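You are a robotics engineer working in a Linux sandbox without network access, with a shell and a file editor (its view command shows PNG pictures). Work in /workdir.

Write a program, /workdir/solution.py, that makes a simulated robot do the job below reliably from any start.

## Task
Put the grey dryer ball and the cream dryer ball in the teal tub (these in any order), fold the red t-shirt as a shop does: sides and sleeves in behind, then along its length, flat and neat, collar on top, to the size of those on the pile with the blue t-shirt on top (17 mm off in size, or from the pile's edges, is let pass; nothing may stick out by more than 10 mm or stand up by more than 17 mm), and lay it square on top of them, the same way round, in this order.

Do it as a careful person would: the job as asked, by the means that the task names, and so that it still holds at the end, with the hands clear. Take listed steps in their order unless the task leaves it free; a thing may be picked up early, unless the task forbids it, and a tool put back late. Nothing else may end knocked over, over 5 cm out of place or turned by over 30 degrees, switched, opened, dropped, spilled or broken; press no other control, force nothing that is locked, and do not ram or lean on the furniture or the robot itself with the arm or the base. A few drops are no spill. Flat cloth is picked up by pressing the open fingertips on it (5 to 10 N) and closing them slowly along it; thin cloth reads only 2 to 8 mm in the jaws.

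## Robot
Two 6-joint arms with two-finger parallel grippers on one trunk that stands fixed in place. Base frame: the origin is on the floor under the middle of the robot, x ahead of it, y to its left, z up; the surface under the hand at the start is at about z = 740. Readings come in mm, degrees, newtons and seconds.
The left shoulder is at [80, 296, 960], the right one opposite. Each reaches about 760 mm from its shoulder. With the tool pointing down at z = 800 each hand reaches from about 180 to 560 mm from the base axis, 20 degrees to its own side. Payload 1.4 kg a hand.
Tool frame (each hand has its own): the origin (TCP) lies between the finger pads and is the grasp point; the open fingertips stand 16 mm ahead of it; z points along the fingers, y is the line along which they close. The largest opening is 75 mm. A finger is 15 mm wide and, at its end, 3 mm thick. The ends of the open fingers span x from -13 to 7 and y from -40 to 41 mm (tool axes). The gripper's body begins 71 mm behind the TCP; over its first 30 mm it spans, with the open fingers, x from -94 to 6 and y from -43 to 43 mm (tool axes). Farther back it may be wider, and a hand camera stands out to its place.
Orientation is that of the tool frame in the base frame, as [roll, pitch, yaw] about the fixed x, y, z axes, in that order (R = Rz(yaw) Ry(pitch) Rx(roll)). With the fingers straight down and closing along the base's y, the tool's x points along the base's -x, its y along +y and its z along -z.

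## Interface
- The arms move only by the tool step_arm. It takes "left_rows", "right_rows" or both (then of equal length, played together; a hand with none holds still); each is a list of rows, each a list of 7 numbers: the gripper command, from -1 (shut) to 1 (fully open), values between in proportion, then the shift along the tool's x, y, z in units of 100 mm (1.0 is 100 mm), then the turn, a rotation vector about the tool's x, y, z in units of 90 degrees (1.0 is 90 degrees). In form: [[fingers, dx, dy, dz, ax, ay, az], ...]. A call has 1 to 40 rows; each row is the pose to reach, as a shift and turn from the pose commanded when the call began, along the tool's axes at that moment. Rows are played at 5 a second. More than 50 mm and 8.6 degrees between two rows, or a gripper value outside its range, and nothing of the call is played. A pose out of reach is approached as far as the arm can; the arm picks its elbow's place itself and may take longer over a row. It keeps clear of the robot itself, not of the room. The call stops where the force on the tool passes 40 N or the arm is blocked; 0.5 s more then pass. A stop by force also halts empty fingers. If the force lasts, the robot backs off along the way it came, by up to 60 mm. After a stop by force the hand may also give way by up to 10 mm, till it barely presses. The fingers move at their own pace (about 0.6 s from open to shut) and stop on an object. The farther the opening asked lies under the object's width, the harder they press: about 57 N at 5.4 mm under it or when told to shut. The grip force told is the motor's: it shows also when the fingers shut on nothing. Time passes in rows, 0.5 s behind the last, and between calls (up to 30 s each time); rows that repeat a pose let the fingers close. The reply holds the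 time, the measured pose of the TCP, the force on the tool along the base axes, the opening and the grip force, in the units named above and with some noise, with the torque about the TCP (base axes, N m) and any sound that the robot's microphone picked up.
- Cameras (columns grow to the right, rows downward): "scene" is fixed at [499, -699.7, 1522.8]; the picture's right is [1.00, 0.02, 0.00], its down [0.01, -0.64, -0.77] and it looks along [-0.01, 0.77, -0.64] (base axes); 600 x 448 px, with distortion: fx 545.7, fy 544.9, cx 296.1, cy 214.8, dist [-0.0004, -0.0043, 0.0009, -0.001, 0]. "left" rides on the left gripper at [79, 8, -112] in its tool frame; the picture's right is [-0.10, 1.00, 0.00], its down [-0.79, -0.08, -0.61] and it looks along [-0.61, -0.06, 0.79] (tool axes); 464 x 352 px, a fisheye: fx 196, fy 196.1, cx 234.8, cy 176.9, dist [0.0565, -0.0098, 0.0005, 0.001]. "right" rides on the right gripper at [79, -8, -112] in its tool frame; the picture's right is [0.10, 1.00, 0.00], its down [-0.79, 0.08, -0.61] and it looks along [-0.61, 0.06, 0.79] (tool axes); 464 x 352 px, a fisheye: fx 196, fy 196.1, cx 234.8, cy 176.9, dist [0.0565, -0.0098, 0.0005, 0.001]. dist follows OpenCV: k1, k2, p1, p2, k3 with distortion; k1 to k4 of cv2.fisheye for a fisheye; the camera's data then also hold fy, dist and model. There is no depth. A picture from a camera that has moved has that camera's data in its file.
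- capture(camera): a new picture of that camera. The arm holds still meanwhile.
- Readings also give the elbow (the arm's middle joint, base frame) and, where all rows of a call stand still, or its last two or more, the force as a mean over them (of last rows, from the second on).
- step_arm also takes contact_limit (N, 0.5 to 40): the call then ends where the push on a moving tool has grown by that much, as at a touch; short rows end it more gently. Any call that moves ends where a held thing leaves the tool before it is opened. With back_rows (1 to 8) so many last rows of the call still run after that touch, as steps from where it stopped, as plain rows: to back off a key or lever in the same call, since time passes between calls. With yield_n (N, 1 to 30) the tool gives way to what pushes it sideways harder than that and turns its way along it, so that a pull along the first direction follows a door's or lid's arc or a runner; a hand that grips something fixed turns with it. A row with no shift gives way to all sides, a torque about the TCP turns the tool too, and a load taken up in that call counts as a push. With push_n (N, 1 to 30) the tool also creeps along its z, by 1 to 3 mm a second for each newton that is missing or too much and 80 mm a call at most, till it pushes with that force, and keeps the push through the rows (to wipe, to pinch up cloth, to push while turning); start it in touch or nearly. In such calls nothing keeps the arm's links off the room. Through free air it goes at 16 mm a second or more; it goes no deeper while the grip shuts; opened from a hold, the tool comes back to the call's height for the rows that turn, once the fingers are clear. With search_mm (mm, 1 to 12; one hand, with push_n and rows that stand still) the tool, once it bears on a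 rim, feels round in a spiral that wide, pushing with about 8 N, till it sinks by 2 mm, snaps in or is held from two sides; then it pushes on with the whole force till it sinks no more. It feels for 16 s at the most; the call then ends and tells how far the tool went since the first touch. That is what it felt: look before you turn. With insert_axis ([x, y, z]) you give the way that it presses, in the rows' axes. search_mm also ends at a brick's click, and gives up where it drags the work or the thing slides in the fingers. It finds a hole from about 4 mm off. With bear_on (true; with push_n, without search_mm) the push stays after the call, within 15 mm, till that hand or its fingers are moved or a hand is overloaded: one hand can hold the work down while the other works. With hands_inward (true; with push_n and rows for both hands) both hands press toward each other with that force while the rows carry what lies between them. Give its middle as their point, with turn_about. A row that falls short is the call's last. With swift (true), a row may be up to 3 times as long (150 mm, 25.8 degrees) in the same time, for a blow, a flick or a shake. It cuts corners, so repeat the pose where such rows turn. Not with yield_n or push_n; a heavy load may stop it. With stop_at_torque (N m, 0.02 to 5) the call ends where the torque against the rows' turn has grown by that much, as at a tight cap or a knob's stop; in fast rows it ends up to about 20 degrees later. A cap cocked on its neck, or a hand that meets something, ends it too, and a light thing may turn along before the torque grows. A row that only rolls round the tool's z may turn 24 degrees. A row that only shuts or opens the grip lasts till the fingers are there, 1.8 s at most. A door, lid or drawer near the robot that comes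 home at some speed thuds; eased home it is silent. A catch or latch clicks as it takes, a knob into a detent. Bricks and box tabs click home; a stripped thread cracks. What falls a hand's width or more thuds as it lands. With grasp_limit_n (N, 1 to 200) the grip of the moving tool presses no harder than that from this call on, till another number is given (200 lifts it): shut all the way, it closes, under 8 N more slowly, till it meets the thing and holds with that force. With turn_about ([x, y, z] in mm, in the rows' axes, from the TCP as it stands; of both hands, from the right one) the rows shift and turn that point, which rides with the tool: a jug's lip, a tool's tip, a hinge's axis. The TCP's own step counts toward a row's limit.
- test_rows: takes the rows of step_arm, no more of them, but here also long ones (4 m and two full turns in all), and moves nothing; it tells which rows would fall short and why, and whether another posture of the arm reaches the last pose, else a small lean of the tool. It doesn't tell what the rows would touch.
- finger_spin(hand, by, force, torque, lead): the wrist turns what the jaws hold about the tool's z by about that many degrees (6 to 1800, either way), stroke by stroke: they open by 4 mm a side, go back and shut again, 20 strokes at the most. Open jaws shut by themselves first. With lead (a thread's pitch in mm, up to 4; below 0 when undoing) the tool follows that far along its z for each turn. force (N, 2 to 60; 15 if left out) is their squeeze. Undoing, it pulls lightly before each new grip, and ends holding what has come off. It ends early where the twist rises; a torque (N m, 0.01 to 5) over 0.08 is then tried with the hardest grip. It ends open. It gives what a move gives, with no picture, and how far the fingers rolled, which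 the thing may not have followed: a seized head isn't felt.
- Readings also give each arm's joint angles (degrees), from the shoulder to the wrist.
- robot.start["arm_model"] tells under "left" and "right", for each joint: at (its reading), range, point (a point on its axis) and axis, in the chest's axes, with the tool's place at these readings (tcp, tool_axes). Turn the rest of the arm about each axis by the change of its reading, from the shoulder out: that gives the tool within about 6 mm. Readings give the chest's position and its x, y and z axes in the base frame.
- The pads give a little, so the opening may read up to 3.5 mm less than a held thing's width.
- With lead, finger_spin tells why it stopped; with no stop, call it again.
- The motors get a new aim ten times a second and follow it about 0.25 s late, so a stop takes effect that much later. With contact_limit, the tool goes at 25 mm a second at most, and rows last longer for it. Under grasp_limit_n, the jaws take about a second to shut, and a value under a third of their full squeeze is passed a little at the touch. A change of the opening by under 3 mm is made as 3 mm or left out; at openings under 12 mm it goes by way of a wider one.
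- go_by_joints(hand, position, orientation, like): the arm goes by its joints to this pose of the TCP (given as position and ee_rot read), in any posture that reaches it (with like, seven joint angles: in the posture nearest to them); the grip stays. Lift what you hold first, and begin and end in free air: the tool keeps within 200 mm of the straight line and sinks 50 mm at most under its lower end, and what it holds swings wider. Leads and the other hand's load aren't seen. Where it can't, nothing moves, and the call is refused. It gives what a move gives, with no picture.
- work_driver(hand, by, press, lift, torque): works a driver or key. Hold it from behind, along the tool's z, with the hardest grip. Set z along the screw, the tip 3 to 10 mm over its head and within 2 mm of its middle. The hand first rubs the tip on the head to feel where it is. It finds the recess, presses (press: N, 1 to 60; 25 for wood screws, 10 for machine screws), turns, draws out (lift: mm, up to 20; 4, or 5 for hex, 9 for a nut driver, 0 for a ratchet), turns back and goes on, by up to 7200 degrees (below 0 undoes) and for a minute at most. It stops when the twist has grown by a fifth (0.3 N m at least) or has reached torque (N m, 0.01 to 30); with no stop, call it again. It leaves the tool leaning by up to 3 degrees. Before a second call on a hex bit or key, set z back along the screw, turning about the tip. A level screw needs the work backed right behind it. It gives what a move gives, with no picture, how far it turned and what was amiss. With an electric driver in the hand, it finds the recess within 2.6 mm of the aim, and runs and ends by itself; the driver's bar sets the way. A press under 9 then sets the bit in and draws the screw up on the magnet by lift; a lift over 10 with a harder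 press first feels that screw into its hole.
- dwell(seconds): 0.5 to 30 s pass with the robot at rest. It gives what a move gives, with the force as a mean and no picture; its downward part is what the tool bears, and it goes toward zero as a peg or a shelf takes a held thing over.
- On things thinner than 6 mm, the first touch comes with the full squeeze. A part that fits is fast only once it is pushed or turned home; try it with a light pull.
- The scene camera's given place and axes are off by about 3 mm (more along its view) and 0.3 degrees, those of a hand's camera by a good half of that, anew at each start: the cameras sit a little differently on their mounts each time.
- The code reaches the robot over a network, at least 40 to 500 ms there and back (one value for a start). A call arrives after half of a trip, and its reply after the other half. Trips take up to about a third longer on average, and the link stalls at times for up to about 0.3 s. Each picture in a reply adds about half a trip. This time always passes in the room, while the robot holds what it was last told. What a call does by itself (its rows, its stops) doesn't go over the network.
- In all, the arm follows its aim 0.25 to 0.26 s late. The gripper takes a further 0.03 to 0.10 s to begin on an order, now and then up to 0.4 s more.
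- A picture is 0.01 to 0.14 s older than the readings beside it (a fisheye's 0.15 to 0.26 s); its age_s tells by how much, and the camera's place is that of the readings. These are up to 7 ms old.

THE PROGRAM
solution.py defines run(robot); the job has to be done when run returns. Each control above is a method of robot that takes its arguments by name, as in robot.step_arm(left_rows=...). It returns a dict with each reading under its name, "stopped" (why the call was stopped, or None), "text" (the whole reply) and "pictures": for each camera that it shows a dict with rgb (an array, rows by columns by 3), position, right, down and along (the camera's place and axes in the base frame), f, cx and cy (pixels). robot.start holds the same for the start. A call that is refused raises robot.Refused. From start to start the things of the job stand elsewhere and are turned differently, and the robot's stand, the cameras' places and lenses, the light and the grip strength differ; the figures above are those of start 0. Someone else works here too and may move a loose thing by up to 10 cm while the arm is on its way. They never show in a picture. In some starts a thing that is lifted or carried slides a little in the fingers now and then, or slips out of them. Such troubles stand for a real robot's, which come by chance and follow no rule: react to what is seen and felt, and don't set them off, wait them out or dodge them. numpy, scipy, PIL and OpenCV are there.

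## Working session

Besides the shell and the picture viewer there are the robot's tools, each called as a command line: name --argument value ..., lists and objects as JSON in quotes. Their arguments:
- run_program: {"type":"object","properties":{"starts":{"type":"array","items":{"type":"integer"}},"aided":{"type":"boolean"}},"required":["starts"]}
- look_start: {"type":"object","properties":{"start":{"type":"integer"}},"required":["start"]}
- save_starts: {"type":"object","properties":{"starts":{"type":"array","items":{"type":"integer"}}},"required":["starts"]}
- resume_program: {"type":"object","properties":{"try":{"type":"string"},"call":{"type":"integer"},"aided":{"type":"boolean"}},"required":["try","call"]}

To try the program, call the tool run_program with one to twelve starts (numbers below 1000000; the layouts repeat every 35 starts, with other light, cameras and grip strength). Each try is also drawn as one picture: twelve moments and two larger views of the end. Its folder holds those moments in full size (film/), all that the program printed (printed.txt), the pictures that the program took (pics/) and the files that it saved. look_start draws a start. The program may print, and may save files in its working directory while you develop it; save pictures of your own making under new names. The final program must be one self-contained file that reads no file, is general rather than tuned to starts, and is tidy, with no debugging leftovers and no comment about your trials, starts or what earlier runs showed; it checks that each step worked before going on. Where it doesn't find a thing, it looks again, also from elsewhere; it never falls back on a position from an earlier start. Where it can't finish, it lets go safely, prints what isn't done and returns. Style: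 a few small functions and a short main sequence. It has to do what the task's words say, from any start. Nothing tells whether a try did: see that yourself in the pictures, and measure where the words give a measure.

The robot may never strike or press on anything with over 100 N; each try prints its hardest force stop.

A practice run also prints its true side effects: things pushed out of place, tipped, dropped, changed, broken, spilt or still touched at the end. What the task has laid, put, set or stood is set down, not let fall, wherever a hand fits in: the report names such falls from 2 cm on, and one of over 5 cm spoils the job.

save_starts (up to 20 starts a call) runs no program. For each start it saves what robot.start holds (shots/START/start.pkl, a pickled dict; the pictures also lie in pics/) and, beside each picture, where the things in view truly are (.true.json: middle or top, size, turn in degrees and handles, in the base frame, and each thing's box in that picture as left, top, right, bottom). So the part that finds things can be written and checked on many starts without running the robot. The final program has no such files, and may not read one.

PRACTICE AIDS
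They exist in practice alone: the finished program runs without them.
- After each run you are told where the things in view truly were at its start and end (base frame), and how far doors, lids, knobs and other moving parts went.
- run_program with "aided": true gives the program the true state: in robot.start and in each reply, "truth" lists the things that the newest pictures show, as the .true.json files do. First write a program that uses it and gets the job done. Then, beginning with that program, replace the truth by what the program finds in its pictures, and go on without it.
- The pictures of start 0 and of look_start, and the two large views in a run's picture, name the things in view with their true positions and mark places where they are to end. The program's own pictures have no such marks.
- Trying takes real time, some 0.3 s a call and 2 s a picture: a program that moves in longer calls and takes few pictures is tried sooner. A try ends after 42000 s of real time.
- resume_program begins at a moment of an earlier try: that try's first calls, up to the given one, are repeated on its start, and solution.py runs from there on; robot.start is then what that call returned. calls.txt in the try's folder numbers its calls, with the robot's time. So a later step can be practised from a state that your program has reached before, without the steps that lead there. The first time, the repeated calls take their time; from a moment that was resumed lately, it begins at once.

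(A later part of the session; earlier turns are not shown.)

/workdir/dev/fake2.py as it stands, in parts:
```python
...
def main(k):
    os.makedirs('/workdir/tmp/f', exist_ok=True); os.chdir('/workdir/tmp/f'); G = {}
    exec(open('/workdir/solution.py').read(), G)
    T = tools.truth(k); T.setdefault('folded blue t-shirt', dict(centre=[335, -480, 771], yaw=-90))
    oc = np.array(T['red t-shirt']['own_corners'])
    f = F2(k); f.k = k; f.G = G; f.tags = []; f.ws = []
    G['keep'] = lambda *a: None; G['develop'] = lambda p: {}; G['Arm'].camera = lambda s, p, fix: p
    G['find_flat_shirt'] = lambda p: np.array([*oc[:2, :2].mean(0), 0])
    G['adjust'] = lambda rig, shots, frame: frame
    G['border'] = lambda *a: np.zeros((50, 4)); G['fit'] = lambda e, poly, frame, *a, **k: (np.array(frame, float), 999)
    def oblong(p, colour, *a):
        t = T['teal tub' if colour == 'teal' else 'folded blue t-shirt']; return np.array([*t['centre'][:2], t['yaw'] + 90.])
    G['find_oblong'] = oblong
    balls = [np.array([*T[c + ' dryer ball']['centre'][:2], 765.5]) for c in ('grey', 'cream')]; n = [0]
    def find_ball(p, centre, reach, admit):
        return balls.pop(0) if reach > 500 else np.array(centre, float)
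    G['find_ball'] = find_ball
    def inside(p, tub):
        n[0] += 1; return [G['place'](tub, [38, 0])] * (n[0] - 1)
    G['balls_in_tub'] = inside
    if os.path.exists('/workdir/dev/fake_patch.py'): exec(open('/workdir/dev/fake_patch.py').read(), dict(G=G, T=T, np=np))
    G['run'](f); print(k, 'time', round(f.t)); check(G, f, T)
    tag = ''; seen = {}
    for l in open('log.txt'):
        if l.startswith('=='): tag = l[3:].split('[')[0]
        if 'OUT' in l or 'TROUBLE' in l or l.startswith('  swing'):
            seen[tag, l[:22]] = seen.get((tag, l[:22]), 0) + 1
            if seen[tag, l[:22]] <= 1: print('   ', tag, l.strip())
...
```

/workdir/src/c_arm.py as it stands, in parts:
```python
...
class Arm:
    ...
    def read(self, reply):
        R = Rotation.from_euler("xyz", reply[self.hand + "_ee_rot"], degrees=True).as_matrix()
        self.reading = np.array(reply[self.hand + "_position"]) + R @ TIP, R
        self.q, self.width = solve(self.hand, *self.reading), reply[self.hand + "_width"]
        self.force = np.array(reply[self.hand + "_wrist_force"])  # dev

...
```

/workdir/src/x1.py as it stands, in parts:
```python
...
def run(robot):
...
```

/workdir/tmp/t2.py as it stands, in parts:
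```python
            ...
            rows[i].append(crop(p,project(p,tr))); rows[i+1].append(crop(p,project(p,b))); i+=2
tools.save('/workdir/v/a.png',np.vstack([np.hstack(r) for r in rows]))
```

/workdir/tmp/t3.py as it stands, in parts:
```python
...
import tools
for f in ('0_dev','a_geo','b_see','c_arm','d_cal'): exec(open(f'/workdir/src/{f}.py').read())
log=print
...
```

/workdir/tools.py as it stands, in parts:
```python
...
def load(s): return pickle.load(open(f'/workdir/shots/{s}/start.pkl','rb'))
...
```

View /workdir/runs/010_start34/film.png

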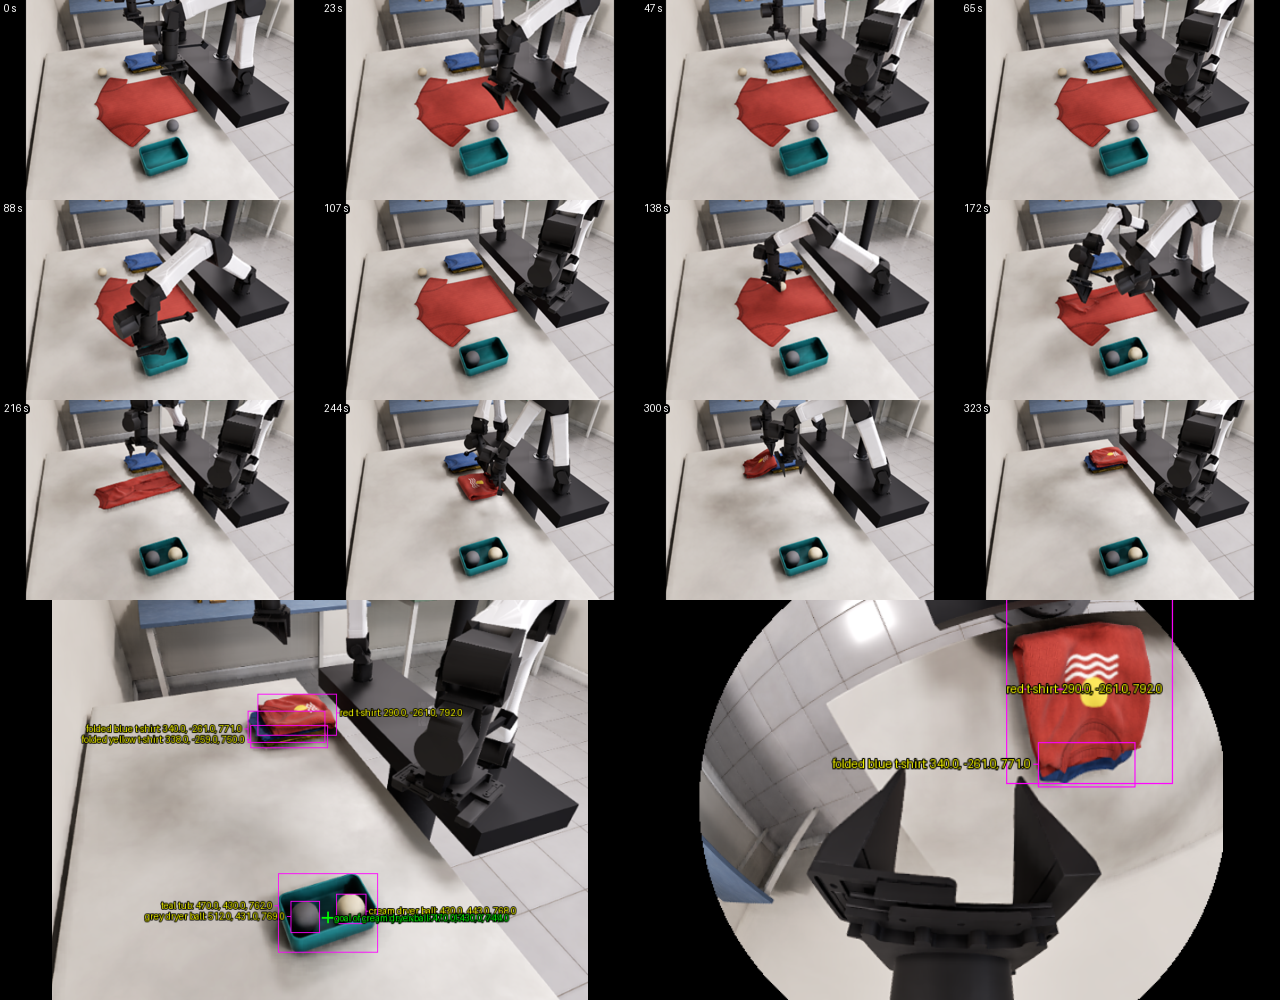

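```bash
cd /workdir && cat tools.py && cat > dev/vw.py <<'E'
"""Viewing of the pictures kept by a run."""
import sys, glob, pickle, re, numpy as np, cv2
sys.path.insert(0, '/workdir')
G = {}
for f in ('a_geo', 'b_see', 'c_arm', 'd_cal', 'e_ball', 'f_fold'): exec(open(f'/workdir/src/{f}.py').read(), G)
G['log'] = lambda *a: None
def pics(run):
    out = []
    for f in sorted(glob.glob(f'/workdir/runs/{run}/p[0-9]*.pkl')):
        p = pickle.load(open(f, 'rb')); p['n'] = int(f[-7:-4]); p['u8'] = p['rgb']; p['rgb'] = p['rgb'].astype(np.float32) / 160; out.append(p)
    return out
def pick(P, stage=None, tag=None, camera=None):
    return [p for p in P if (stage is None or p['stage'] == stage) and (tag is None or p['tag'] == tag) and (camera is None or p['camera'] == camera)]
def top(p, c, rx, ry, z, s=1.0, label='', marks=(), polys=()):
    xs = c[0] + rx - np.arange(int(2 * rx * s)) / s; ys = c[1] + ry - np.arange(int(2 * ry * s)) / s
    g = G['point'](np.stack(np.meshgrid(xs, ys, indexing='ij'), -1), z)
    im = np.clip(G['sample'](p, g) * 200, 0, 255).astype(np.uint8).copy()
    px = lambda m: (int(round((c[1] + ry - m[1]) * s)), int(round((c[0] + rx - m[0]) * s)))
    for m in marks: cv2.circle(im, px(m), 2, (0, 255, 0), -1)
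    for poly in polys: cv2.polylines(im, [np.array([px(m) for m in poly])], True, (0, 255, 255), 1)
    cv2.putText(im, label, (3, 13), 0, 0.45, (0, 0, 0), 3); cv2.putText(im, label, (3, 13), 0, 0.45, (255, 255, 0), 1)
    return im
def raw(p, label='', s=1.0, box=None):
    im = np.clip(p['rgb'] * 200, 0, 255).astype(np.uint8)
    if box: im = im[box[1]:box[3], box[0]:box[2]]
    im = cv2.resize(im, None, fx=s, fy=s, interpolation=cv2.INTER_CUBIC)
    cv2.putText(im, label, (3, 13), 0, 0.45, (0, 0, 0), 3); cv2.putText(im, label, (3, 13), 0, 0.45, (255, 255, 0), 1)
    return im
def sheet(ims, cols, name='/workdir/v/a.png'):
    h = max(i.shape[0] for i in ims); w = max(i.shape[1] for i in ims); rows = -(-len(ims) // cols)
    S = np.zeros((rows * (h + 2), cols * (w + 2), 3), np.uint8)
    for k, i in enumerate(ims): S[k // cols * (h + 2):, k % cols * (w + 2):][:i.shape[0], :i.shape[1]] = i
    cv2.imwrite(name, S[..., ::-1]); print(name, S.shape)
def shirt(p): return p['truth']['red t-shirt']
E
for k in 7 22 6 27 34 17 0 1 29 14 20 33; do echo "--- $k"; grep -E "TEXT|TROUBLE|OUT OF" runs/010_start$k/log.txt | cut -c1-260 | head -8; done
```

```text
import pickle, json, numpy as np, cv2
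def load(s): return pickle.load(open(f'/workdir/shots/{s}/start.pkl','rb'))
def truth(s):
    out={}
    for c in ['scene','left','right']:
        for t in json.load(open(f'/workdir/shots/{s}/pics/000_{c}.true.json'))['things']:
            k=t['name']+('_top' if 'top' in t else '')
            out.setdefault(k,t)
    return out
def save(name,rgb): cv2.imwrite(name,np.ascontiguousarray(rgb[...,::-1]))
def grid(ims,n):
    h=max(i.shape[0] for i in ims); w=max(i.shape[1] for i in ims)
    rows=(len(ims)+n-1)//n
    G=np.zeros((rows*h,n*w,3),np.uint8)
    for k,i in enumerate(ims): G[k//n*h:k//n*h+i.shape[0],k%n*w:k%n*w+i.shape[1]]=i
    return G
def project(p,P):
    P=np.asarray(P,float); d=P-np.asarray(p['position'])
    x,y,z=d@np.asarray(p['right']),d@np.asarray(p['down']),d@np.asarray(p['along'])
    k=p['dist']
    if p['model']=='fisheye':
        r=np.hypot(x,y)+1e-9; t=np.arctan2(r,z); t2=t*t
        s=t*(1+t2*(k[0]+t2*(k[1]+t2*(k[2]+t2*k[3]))))/r
        u,v=x*s,y*s
    else:
        x,y=x/z,y/z; r2=x*x+y*y; s=1+r2*(k[0]+r2*(k[1]+r2*k[4]))
        u=x*s+2*k[2]*x*y+k[3]*(r2+2*x*x); v=y*s+k[2]*(r2+2*y*y)+2*k[3]*x*y
    return np.stack([p['cx']+p['f']*u,p['cy']+p['fy']*v],-1)
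def ortho(p,x0,x1,y0,y1,z=742,res=1.0):
    xs=np.arange(x1,x0,-res); ys=np.arange(y1,y0,-res)
    X,Y=np.meshgrid(xs,ys,indexing='ij')
    uv=project(p,np.stack([X,Y,np.full_like(X,z,dtype=float)],-1)).astype(np.float32)
    return cv2.remap(p['rgb'],uv[...,0],uv[...,1],cv2.INTER_CUBIC)
def pic(path):
    d=json.load(open(path[:-4]+'.json')); d['rgb']=cv2.imread(path)[...,::-1].copy(); return d
--- 7
  OUT OF RANGE right [ 580.  -300.   819.8] [ 1.3 66.4 35.3 67.7 -2.6  3.6]
  OUT OF RANGE right [ 550.2 -178.   810.5] [14.6 68.  33.9 71.8 -4.9 16.6]
  OUT OF RANGE right [ 559.  -175.8  786. ] [14.7 74.3 27.  72.4 -4.9 16.6]
  OUT OF RANGE right [ 559.  -175.8  786. ] [14.7 74.3 27.  72.4 -4.9 16.6]
  OUT OF RANGE right [ 559.  -175.8  786. ] [14.7 74.3 27.  72.4 -4.9 16.6]
  OUT OF RANGE right [ 559.  -175.8  786. ] [14.7 74.3 27.  72.4 -4.9 16.6]
  OUT OF RANGE right [ 559.  -175.8  786. ] [14.7 74.3 27.  72.4 -4.9 16.6]
  OUT OF RANGE right [ 559.  -175.8  786. ] [14.7 74.3 27.  72.4 -4.9 16.6]
--- 22
  TEXT travel/play ["left hand out of reach, approached as far as the arm can: row 8 (row 8: the arm would meet the robot's body; short by 17.0 mm and 3.0 degrees)"]
  TEXT travel/play ["left hand out of reach, approached as far as the arm can: row 8 (row 8: the arm would meet the robot's body; short by 20.0 mm and 4.0 degrees)"]
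  TEXT take_ball/play ["left hand out of reach, approached as far as the arm can: row 1 (row 1: the arm would meet the robot's body; short by 21.0 mm and 1.0 degrees)"]
  TEXT travel/play ["left hand out of reach, approached as far as the arm can: row 8 (row 8: the arm would meet the robot's body; short by 17.0 mm and 3.0 degrees)"]
  TEXT travel/play ["left hand out of reach, approached as far as the arm can: row 8 (row 8: the arm would meet the robot's body; short by 17.0 mm and 3.0 degrees)"]
  TEXT travel/play ["left hand out of reach, approached as far as the arm can: row 7 (row 7: the arm would meet the robot's body; short by 8.0 mm and 0.0 degrees)"]
  TEXT travel/play ["left hand out of reach, approached as far as the arm can: row 8 (row 8: the arm would meet the robot's body; short by 19.0 mm and 4.0 degrees)"]
  TEXT take_ball/play ["left hand out of reach, approached as far as the arm can: row 1 (row 1: the arm would meet the robot's body; short by 11.0 mm and 0.0 degrees)"]
--- 6
  OUT OF RANGE left [ 248.9 -114.7  809.4] [-54.   72.2  31.4  89.5 -15.7 -51. ]
  OUT OF RANGE left [ 241.7 -130.4  786. ] [-55.7  83.6  14.   96.  -16.1 -52.7]
  OUT OF RANGE left [ 252.7 -128.9  771. ] [-54.6  85.3  14.   94.6 -15.9 -51.6]
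  OUT OF RANGE left [ 252.7 -128.9  755. ] [-54.6  87.   14.   92.9 -15.9 -51.6]
  OUT OF RANGE left [ 252.7 -128.9  745. ] [-54.6  88.1  14.   91.8 -15.9 -51.6]
  OUT OF RANGE left [ 252.7 -128.9  741. ] [-54.6  88.6  14.   91.3 -15.9 -51.6]
  OUT OF RANGE left [ 252.9 -125.9  741. ] [-54.4  88.6  14.   91.4 -15.8 -51.4]
  OUT OF RANGE left [ 252.9 -122.2  741. ] [-54.2  87.   17.3  89.8 -15.8 -51.1]
--- 27
  OUT OF RANGE left [ 244.6 -131.1  786. ] [-58.5  72.3  36.   80.4 -14.2 -53.1]
  OUT OF RANGE left [ 256.2 -133.3  771. ] [-57.6  79.   25.9  84.1 -14.1 -52.1]
  OUT OF RANGE left [ 256.2 -133.3  755. ] [-57.6  79.8  27.8  81.3 -14.1 -52.1]
  OUT OF RANGE left [ 256.2 -133.3  745. ] [-57.6  80.6  28.4  79.9 -14.1 -52.1]
  OUT OF RANGE left [ 256.2 -133.3  741. ] [-57.6  81.   28.5  79.4 -14.1 -52.1]
  OUT OF RANGE left [ 256.7 -131.3  741. ] [-57.4  80.   30.6  78.4 -14.  -52. ]
  OUT OF RANGE left [ 256.7 -127.5  741. ] [-57.2  78.1  34.6  76.4 -14.  -51.7]
--- 34
--- 17
  OUT OF RANGE left [558.6 182.7 786. ] [-12.6  70.9  33.7  68.3   1.3 -12.2]
  OUT OF RANGE left [558.6 182.7 786. ] [-12.6  70.9  33.7  68.3   1.3 -12.2]
  OUT OF RANGE left [558.6 182.7 786. ] [-12.6  70.9  33.7  68.3   1.3 -12.2]
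  OUT OF RANGE left [558.6 182.7 786. ] [-12.6  70.9  33.7  68.3   1.3 -12.2]
  OUT OF RANGE left [558.6 182.7 786. ] [-12.6  70.9  33.7  68.3   1.3 -12.2]
  OUT OF RANGE left [558.6 182.7 786. ] [-12.6  70.9  33.7  68.3   1.3 -12.2]
  OUT OF RANGE left [558.6 182.7 786. ] [-12.6  70.9  33.7  68.3   1.3 -12.2]
  OUT OF RANGE left [558.6 182.7 786. ] [-12.6  70.9  33.7  68.3   1.3 -12.2]
--- 0
  OUT OF RANGE right [ 715.5 -199.7  757.6] [ 7.7 84.5 23.3 32.4  2.1  1.3]
  OUT OF RANGE right [ 715.5 -199.7  757.6] [ 7.7 84.5 23.3 32.4  2.1  1.3]
  OUT OF RANGE right [ 715.5 -199.7  757.6] [ 7.7 84.5 23.3 32.4  2.1  1.3]
  OUT OF RANGE right [ 715.5 -199.7  757.6] [ 7.7 84.5 23.3 32.4  2.1  1.3]
  OUT OF RANGE right [ 715.5 -199.7  757.6] [ 7.7 84.5 23.3 32.4  2.1  1.3]
  OUT OF RANGE right [ 715.5 -199.7  757.6] [ 7.7 84.5 23.3 32.4  2.1  1.3]
  OUT OF RANGE right [ 715.5 -199.7  757.6] [ 7.7 84.5 23.3 32.4  2.1  1.3]
  OUT OF RANGE right [ 715.5 -199.7  757.6] [ 7.7 84.5 23.3 32.4  2.1  1.3]
--- 1
TROUBLE the two balls are not both in the tub
  OUT OF RANGE left [ 247.1 -130.1  786. ] [-56.1  79.7  21.7  90.  -15.4 -54. ]
  OUT OF RANGE left [ 246.2 -125.8  771. ] [-55.9  76.2  32.2  83.  -15.4 -53.8]
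  OUT OF RANGE left [ 246.2 -125.8  755. ] [-55.9  77.3  33.6  80.5 -15.4 -53.8]
  OUT OF RANGE left [ 246.2 -125.8  745. ] [-55.9  78.2  34.1  79.1 -15.4 -53.8]
  OUT OF RANGE left [ 246.2 -125.8  741. ] [-55.9  78.6  34.2  78.6 -15.4 -53.8]
  OUT OF RANGE right [241.9 130.4 786. ] [58.5 74.3 32.5 83.4 12.4 56.7]
  OUT OF RANGE right [252.  132.7 771. ] [57.7 82.2 19.9 88.3 12.2 55.9]
--- 29
  OUT OF RANGE left [ 252.9 -128.7  771. ] [-57.   74.   35.9  78.1 -16.2 -54.9]
--- 14
  OUT OF RANGE right [ 549.  -223.1  786. ] [ 9.3 71.  33.4 71.7 -2.5 10.6]
  OUT OF RANGE right [ 549.  -223.1  786. ] [ 9.3 71.  33.4 71.7 -2.5 10.6]
  OUT OF RANGE right [ 549.  -223.1  786. ] [ 9.3 71.  33.4 71.7 -2.5 10.6]
  OUT OF RANGE right [ 549.  -223.1  786. ] [ 9.3 71.  33.4 71.7 -2.5 10.6]
  OUT OF RANGE right [ 549.  -223.1  786. ] [ 9.3 71.  33.4 71.7 -2.5 10.6]
  OUT OF RANGE right [ 549.  -223.1  786. ] [ 9.3 71.  33.4 71.7 -2.5 10.6]
  OUT OF RANGE right [ 549.  -223.1  786. ] [ 9.3 71.  33.4 71.7 -2.5 10.6]
  OUT OF RANGE right [562.1 100.8 777.3] [36.3 77.4 30.1 38.2 -0.1 37.9]
--- 20
  OUT OF RANGE right [246.6 129.9 786. ] [56.3 74.7 32.1 84.3 16.1 55.8]
  OUT OF RANGE left [ 242.1 -126.9  771. ] [-57.9  74.8  33.7  81.3 -14.7 -53.7]
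  OUT OF RANGE left [ 242.1 -126.9  755. ] [-57.9  75.7  35.5  78.6 -14.7 -53.7]
--- 33
  OUT OF RANGE right [251.9 125.4 786. ] [55.8 74.4 32.5 83.7 14.8 57.4]
  OUT OF RANGE left [ 240.  -128.4  786. ] [-57.4  77.9  25.   88.3 -13.1 -55. ]
  OUT OF RANGE left [ 252.2 -130.4  771. ] [-56.4  84.8  14.5  92.2 -12.9 -54. ]
  OUT OF RANGE left [ 252.2 -130.4  755. ] [-56.4  86.5  14.5  90.4 -12.9 -54. ]
  OUT OF RANGE left [ 252.2 -130.4  745. ] [-56.4  87.6  14.5  89.3 -12.9 -54. ]
  OUT OF RANGE left [ 252.2 -130.4  741. ] [-56.4  88.1  14.5  88.9 -12.9 -54. ]
  OUT OF RANGE left [ 253.9 -128.   741. ] [-56.1  88.1  14.5  88.9 -12.9 -53.7]
  OUT OF RANGE left [ 253.9 -124.3  741. ] [-55.9  85.5  19.8  86.3 -12.8 -53.5]
```

```bash
cd /workdir && for k in 22 6 27 34 17 1 29 14 20 33; do echo "--- $k"; grep -E "^==|^TRUTH|  cloth|local|held" runs/010_start$k/log.txt | sed -n '/== flat/,$p' | python3 -c "
import sys,re
o=[]
for l in sys.stdin:
    l=l.strip()
    if l.startswith('TRUTH'): o.append('top'+re.search(r\"'top_z': ([0-9]+)\",l).group(1))
    elif l.startswith('=='): o.append('\n'+l)
    elif l.startswith('held'): o.append(re.sub(r'array|[()\x27 ]','',l))
    else: o.append(re.sub(r' +',' ',l))
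print(' '.join(o))"; done
```

```text
--- 22

== flat [655.6|3710] cloth [224.9 -67.1 -0.1] 1142 top746 
== side 1 [667.7|3746] local left [-2.8 -1.9 0. ] 174 local right [11.7 -1.5 0. ] 76 held{left:[333.8,234.3],right:[15.9,143.8]} cloth [216.7 -79.2 1.4] 1062 top763 
== slide [689.2|4392] cloth [224.6 30.5 0.8] 1106 top762 
== side 2 [698.3|4712] local right [0.9 4.8 0. ] 172 local left [13.6 -2. 0. ] 146 held{right:[333.9,-235.2],left:[16.1,-143.4]} cloth [224.9 23.6 1.4] 1144 top770 
== length [727.4|5092] local left [-9.6 4.8 0. ] 136 local right [-2.2 5.1 0. ] 142 held{left:[407.2,72.3],right:[412.3,-72.5]} cloth [436. 42.5 183.2] 338 top781 top781 
== turn [755.7|5586] cloth [253.7 -27.7 35.8] 516 top785 
== behind [771.6|5918] cloth [ 469.3 -418.3 9.1] 454 top784 
== draw [783.8|6093] local right [-7.7 18.8 0. ] 124 held{right:[29.4,-0.1]} cloth [ 175.9 -463.3 9.4] 432 top815 
== end [818.4|6424] top815
--- 6

== flat [182.4|1567] cloth [225.6 27. 0. ] 1146 top747 
== side 1 [186.5|1587] local right [0.7 0.5 0. ] 170 local left [11. 1.6 0. ] 78 held{right:[338.3,-232.9],left:[16.2,-143.3]} cloth [219.7 39.1 0.3] 1050 top763 
== slide [210.3|2560] cloth [225. -29.2 0.2] 1018 top763 
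== side 2 [221.0|2651] local left [ 7.8 -7. 0. ] 178 local right [17.4 -2.2 0. ] 136 held{left:[334.4,236.3],right:[15.4,141.7]} cloth [227.5 -25.1 -0.9] 1210 top764 
== length [251.6|3113] local left [0. 1. 0.] 0 local right [-3.9 4.4 0. ] 92 held{left:[411.5,69.4],right:[413.3,-71.8]} cloth [429.5 -8.9 185.4] 580 top780 top780 
== turn [279.2|3645] cloth [231.1 -57.7 25. ] 562 top774 
== behind [295.7|4162] cloth [ 496. -337.6 7.9] 542 top774 
== draw [307.9|4818] local right [-9.4 18.1 0. ] 160 held{right:[40.7,-2.9]} cloth [ 197.6 -383. 11.7] 522 top816 
== end [345.4|5501] top816
--- 27

== flat [152.6|1868] cloth [225. -66.6 0.5] 1128 top747 
== side 1 [164.7|1917] local left [ 0.3 -2.9 0. ] 176 local right [10.9 -0.7 0. ] 78 held{left:[333.5,235.],right:[16.3,144.1]} cloth [218.4 -76.5 0.5] 1120 top760 
== slide [184.2|2634] cloth [226.2 26.1 0.9] 1182 top760 
== side 2 [192.6|2720] local right [-4.6 2.1 0. ] 170 local left [11.6 -2.1 0. ] 150 held{right:[336.9,-235.2],left:[16.6,-144.2]} cloth [227.2 19.7 1.4] 1180 top767 
== length [219.3|3174] local left [-7.5 3.1 0. ] 144 local right [-6.1 5. 0. ] 120 held{left:[408.3,72.2],right:[410.8,-73.]} cloth [437.7 46.3 184. ] 420 top782 top782 
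== turn [243.3|3621] cloth [229.1 114.7 -33. ] 372 top783 
== behind [258.5|4029] cloth [ 470.3 -418.3 12.2] 414 top782 
== draw [271.1|4677] local right [-4.4 17.9 0. ] 122 held{right:[30.,-2.1]} cloth [ 201.4 -421. -0.2] 240 top838 
== end [303.2|5269] top838
--- 34

== flat [153.6|1873] cloth [225.1 77.2 -0.3] 1154 top747 
== side 1 [157.0|1887] local right [0.5 0.5 0. ] 174 local left [9.2 0.7 0. ] 80 held{right:[334.8,-233.1],left:[16.8,-145.7]} cloth [223.1 86.9 0.2] 1082 top767 
== slide [178.2|2618] cloth [216.7 -41.3 5.9] 1130 top761 
== side 2 [187.2|2717] local left [-4.4 -6.2 0. ] 178 local right [27. 4. 0.] 62 held{left:[338.4,236.4],right:[14.8,141.9]} cloth [214.5 -37.2 4.8] 1030 top766 
== centre [215.6|3216] cloth [230.5 -9.2 4.7] 1070 top765 
== length [231.5|3301] local left [-6.8 -4.6 0. ] 152 local right [-19.1 6.9 0. ] 86 held{left:[413.9,72.8],right:[412.8,-74.1]} cloth [427. 0.3 180.3] 460 top779 top779 
== turn [256.4|3758] cloth [239.7 0.3 8.9] 438 top778 
== behind [272.6|4699] cloth [ 477.6 -270.6 1.8] 510 top777 
== draw [284.2|5016] local right [-4. -0.1 0. ] 142 held{right:[26.4,0.4]} cloth [ 183.4 -263.7 -0.3] 446 top815 
== end [317.2|5543] top815
--- 17

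== flat [162.6|1672] cloth [223.8 -71.2 0.5] 1038 top747 
== side 1 [175.3|1735] local left [ 3.9 -2.6 0. ] 176 local right [17.9 -0.7 0. ] 72 held{left:[336.9,235.],right:[18.,143.3]} cloth [214.1 -86.5 1. ] 898 top764 
== slide [196.1|2594] cloth [224.2 31.1 -1.5] 1022 top765 
== side 2 [205.1|2701] local right [5. 7.3 0. ] 164 local left [20.6 -1.2 0. ] 136 held{right:[335.7,-236.2],left:[18.5,-142.8]} cloth [230.8 21.7 1.4] 1092 top770 
== length [233.1|3113] local left [-1.5 -9.4 0. ] 128 local right [-10.5 4.3 0. ] 122 held{left:[410.8,74.7],right:[414.2,-73.2]} cloth [443.2 34.5 180.6] 370 top785 top785 
== turn [258.6|3524] cloth [348. 134.1 -89.2] 404 top785 
== behind [267.4|3693] cloth [ 407.1 -646.4 -105.9] 260 top813 
== draw [280.8|4470] local right [-20.7 17.1 0. ] 152 held{right:[24.3,8.4]} cloth [ 310.6 -352. -84.2] 0 top813 
== end [316.3|4664] top813
--- 1

== flat [495.3|2897] cloth [171. 27.8 -0.1] 954 top747 cloth [231. 27.4 0. ] 1172 top748 
== side 1 [507.6|2981] local right [-1.1 3.5 0. ] 168 local left [-0.9 4.3 0. ] 154 held{right:[335.8,-235.2],left:[17.1,-143.1]} cloth [233.4 33.9 0.4] 1178 top760 
== slide [529.2|3400] cloth [227.1 -27.3 0.5] 1154 top758 
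== side 2 [538.1|3490] local left [-6.7 -3. 0. ] 170 local right [10.1 2.4 0. ] 148 held{left:[336.9,235.9],right:[16.4,143.4]} cloth [225.1 -20.9 -0.3] 1152 top763 
== length [566.3|3812] local left [-7.7 -7.7 0. ] 144 local right [-8.4 1.1 0. ] 114 held{left:[405.8,67.],right:[406.7,-67.6]} cloth [437.1 -26.2 178.9] 400 top779 top779 
== turn [590.8|4852] cloth [251.9 -61.5 18.1] 528 top776 
== behind [606.8|5265] cloth [ 428.5 -331.7 -3.1] 548 top776 
== draw [617.3|5496] local right [ -2.3 -22.2 0. ] 196 held{right:[42.4,-1.1]} cloth [ 141.8 -288.8 -12.1] 422 top820 
== end [651.6|5980] top820
--- 29

== flat [148.3|1808] cloth [ 171.1 -116.8 -0.7] 736 top758 cloth [ 220.6 -106.8 0.7] 1006 top753 
== side 1 [169.1|2061] local left [-11.3 -7.9 0. ] 158 local right [18.1 1. 0. ] 70 held{left:[337.,236.1],right:[15.3,141.5]} cloth [ 219.6 -110. -0.8] 1066 top768 
== slide [189.7|2600] cloth [219.3 34.9 0.3] 970 top768 
== side 2 [198.8|2735] local right [0.9 0.9 0. ] 176 local left [16.8 -6.2 0. ] 132 held{right:[334.8,-234.3],left:[15.,-142.5]} cloth [220.4 34.2 0.2] 1002 top768 
== centre [226.2|3108] cloth [233.9 -3.2 -0.4] 854 top770 
== length [242.0|3203] local left [-23.4 -11.1 0. ] 82 local right [-15.2 5.3 0. ] 138 held{left:[411.5,72.8],right:[412.8,-73.4]} cloth [430.4 21.6 183.5] 342 top786 top786 
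== turn [265.4|3658] cloth [209.5 68.9 -24.3] 216 top787 
== behind [280.9|4192] cloth [ 449.8 -507.7 7.6] 506 top784 
== draw [293.6|4843] local right [-5.4 20.2 0. ] 120 held{right:[25.2,-0.7]} cloth [ 178.1 -563. 3.6] 536 top824 
== end [326.3|5352] top824
--- 14

== flat [158.9|1841] cloth [ 274.8 -121.5 0.3] 1172 top747 cloth [ 234.2 -111.1 -0.7] 1064 top746 
== side 1 [180.4|2129] local left [ 1.7 -2.3 0. ] 174 local right [-2.5 1.7 0. ] 164 held{left:[335.2,235.2],right:[19.3,141.7]} cloth [ 227.8 -119. -0.9] 1132 top765 
== slide [201.4|2640] cloth [223.9 43.1 -2.6] 1088 top762 
== side 2 [210.9|2851] local right [-2.2 5.1 0. ] 174 local left [16.1 -1.9 0. ] 140 held{right:[337.3,-236.1],left:[15.2,-141.4]} cloth [222.2 35.7 -1.2] 1076 top763 
== centre [238.8|3184] cloth [221.6 -3.2 2.9] 916 top762 
== length [254.7|3316] local left [-1.1 -9.2 0. ] 140 local right [-1.2 -0.2 0. ] 148 held{left:[410.,73.3],right:[420.1,-70.4]} cloth [435.3 -9.2 176.3] 380 top780 top780 
== turn [278.6|3711] cloth [343.4 119.4 -91. ] 382 top780 
== behind [286.9|3899] cloth [ 471.9 -684.2 -110.8] 356 top804 
== draw [302.7|4909] local right [-6.7 14.6 0. ] 102 held{right:[31.2,-9.4]} cloth [ 355.3 -414.1 -80.3] 0 top804 
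== end [335.1|4998] top804
--- 20

== flat [164.7|1428] cloth [175.5 -16.4 0.2] 906 top747 cloth [227.8 -27.3 -1. ] 1126 top748 
== side 1 [184.9|1772] local left [-1.6 -2.9 0. ] 172 local right [-1.8 -2.4 0. ] 156 held{left:[333.8,235.8],right:[19.5,144.4]} cloth [223.9 -31.9 -2.2] 1166 top761 
== slide [206.8|2552] cloth [219.4 38.1 -3.5] 1180 top761 
== side 2 [215.9|2640] local right [-4.1 5.9 0. ] 168 local left [16.5 -6.8 0. ] 84 held{right:[336.8,-236.5],left:[15.3,-142.3]} cloth [219.1 31.5 -2. ] 1112 top762 
== length [244.0|3074] local left [-8.8 -9.1 0. ] 102 local right [-7.4 6. 0. ] 120 held{left:[409.7,72.3],right:[413.,-71.6]} cloth [428.3 44.2 180.6] 568 top780 top780 
== turn [271.9|3662] cloth [220.6 -4.5 29.3] 500 top779 
== behind [288.0|4388] cloth [ 441. -396.2 0.7] 556 top779 
== draw [299.6|4894] local right [-1.6 -0. 0. ] 98 held{right:[26.7,-0.6]} cloth [ 161.6 -383.3 -2.2] 564 top814 
== end [335.6|5444] top814
--- 33

== flat [146.2|1452] cloth [273.5 -16.6 0.2] 1282 top747 cloth [235.7 -32.1 -0.1] 1066 top747 
== side 1 [165.5|1808] local left [-0.5 -3. 0. ] 170 local right [-3.4 -1.3 0. ] 160 held{left:[335.5,234.8],right:[17.2,142.3]} cloth [230.7 -34.5 -0.5] 1160 top758 
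== slide [185.6|2508] cloth [224.8 29.2 -0.3] 1106 top758 
== side 2 [194.4|2663] local right [-2.5 2.9 0. ] 170 local left [12.1 -2. 0. ] 146 held{right:[336.3,-236.1],left:[17.8,-143.9]} cloth [221.8 25.1 -0.2] 1092 top766 
== length [221.6|3035] local left [-0.9 2.7 0. ] 166 local right [-1.8 9.4 0. ] 120 held{left:[412.2,70.7],right:[414.1,-70.2]} cloth [435.1 29.2 179.7] 438 top781 top781 
== turn [245.3|3474] cloth [302.1 -15.8 28.9] 554 top783 
== behind [260.9|3815] cloth [ 542.3 -425.9 8.4] 484 top779 
== draw [273.2|4327] local right [ 1.8 19.6 0. ] 146 held{right:[26.4,-1.6]} cloth [ 263. -429.8 7.8] 548 top824 
== end [302.3|5191] top824
```

```bash
cd /workdir && cat > tmp/v1.py <<'E'
import sys; sys.path.insert(0,'/workdir/dev')
from vw import *
K=[22,6,27,34,17,1,29,14,20,33]
A,B=[],[]
for k in K:
    P=pics(f'010_start{k}')
    p=(pick(P,'centre','find_cloth') or pick(P,'side 2','find_cloth'))[-1]; t=shirt(p)
    A.append(top(p,t['centre'],250,130,747,1.0,f"{k} top{t['top_z']}",[c[:2] for c in t['own_corners']]))
    p=pick(P,'length','find_cloth')[-1]; t=shirt(p)
    B.append(top(p,t['centre'],135,120,755,1.3,f"{k} top{t['top_z']}",[c[:2] for c in t['own_corners'][:2]]))
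sheet(A,5,'v/a.png'); sheet(B,5,'v/b.png')
E
python tmp/v1.py
```

```text
v/a.png (1004, 1310, 3)
v/b.png (706, 1570, 3)
```

View /workdir/v/a.png

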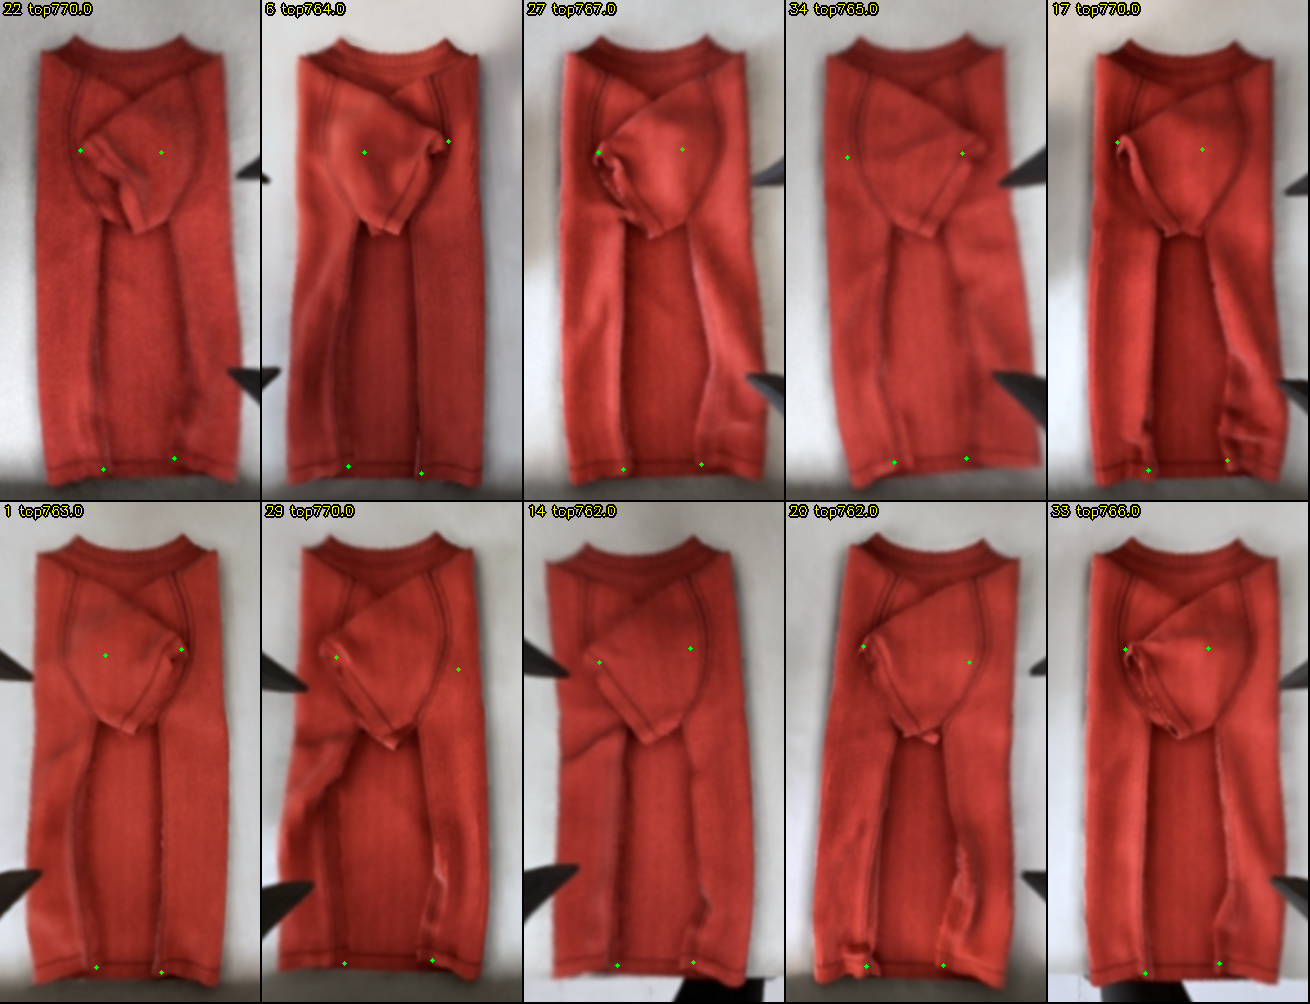

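View /workdir/v/b.png

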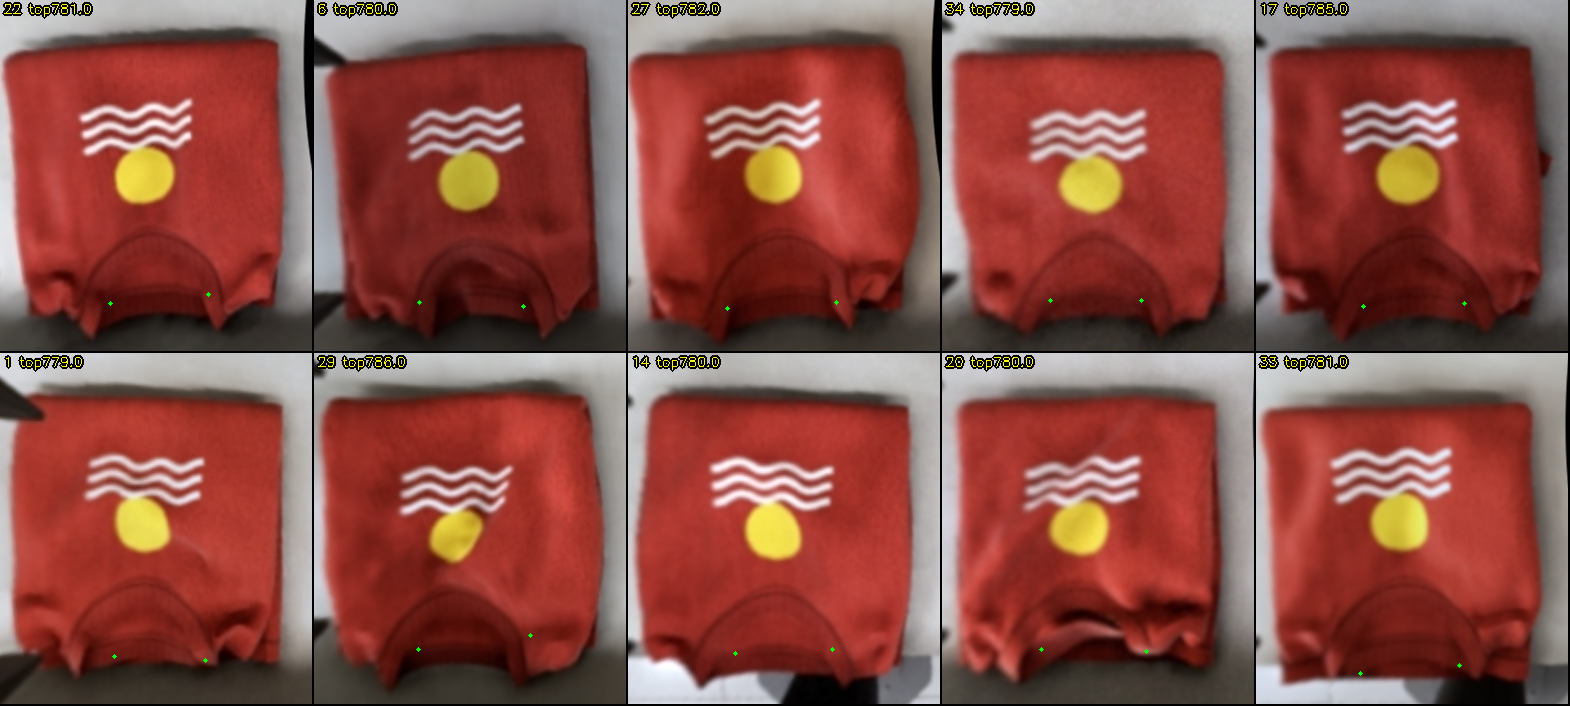

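```bash
cd /workdir && cat > tmp/v2.py <<'E'
import sys; sys.path.insert(0,'/workdir/dev')
from vw import *
K=[22,6,34,1,29,20,33]
A=[]
def box(t): return G['place'](np.array([*t['centre'][:2],t['yaw']+90]),G['oblong'](229,189))
for st,z in (('turn',765),('behind',765),('draw',800)):
  for k in K:
    P=pics(f'010_start{k}')
    p=pick(P,st,'find_cloth')[-1]; t=shirt(p); b=p['truth']['folded blue t-shirt']
    A.append(top(p,t['centre'] if st!='draw' else np.array(b['centre'])-[20,0,0],150,130,z,0.85,f"{k} top{t['top_z']}",[c[:2] for c in t['corners']],[box(b)]))
sheet(A,7,'v/a.png')
B=[]
for k in (34,6,20,33):
    P=pics(f'010_start{k}')
    p=pick(P,'pile','locate')[-1]; b=p['truth']['folded blue t-shirt']
    B.append(top(p,b['centre'],140,120,776,1.4,f"{k}",[],[box(b)]))
sheet(B,4,'v/b.png')
E
python tmp/v2.py
```

```text
v/a.png (771, 1561, 3)
v/b.png (394, 1352, 3)
```

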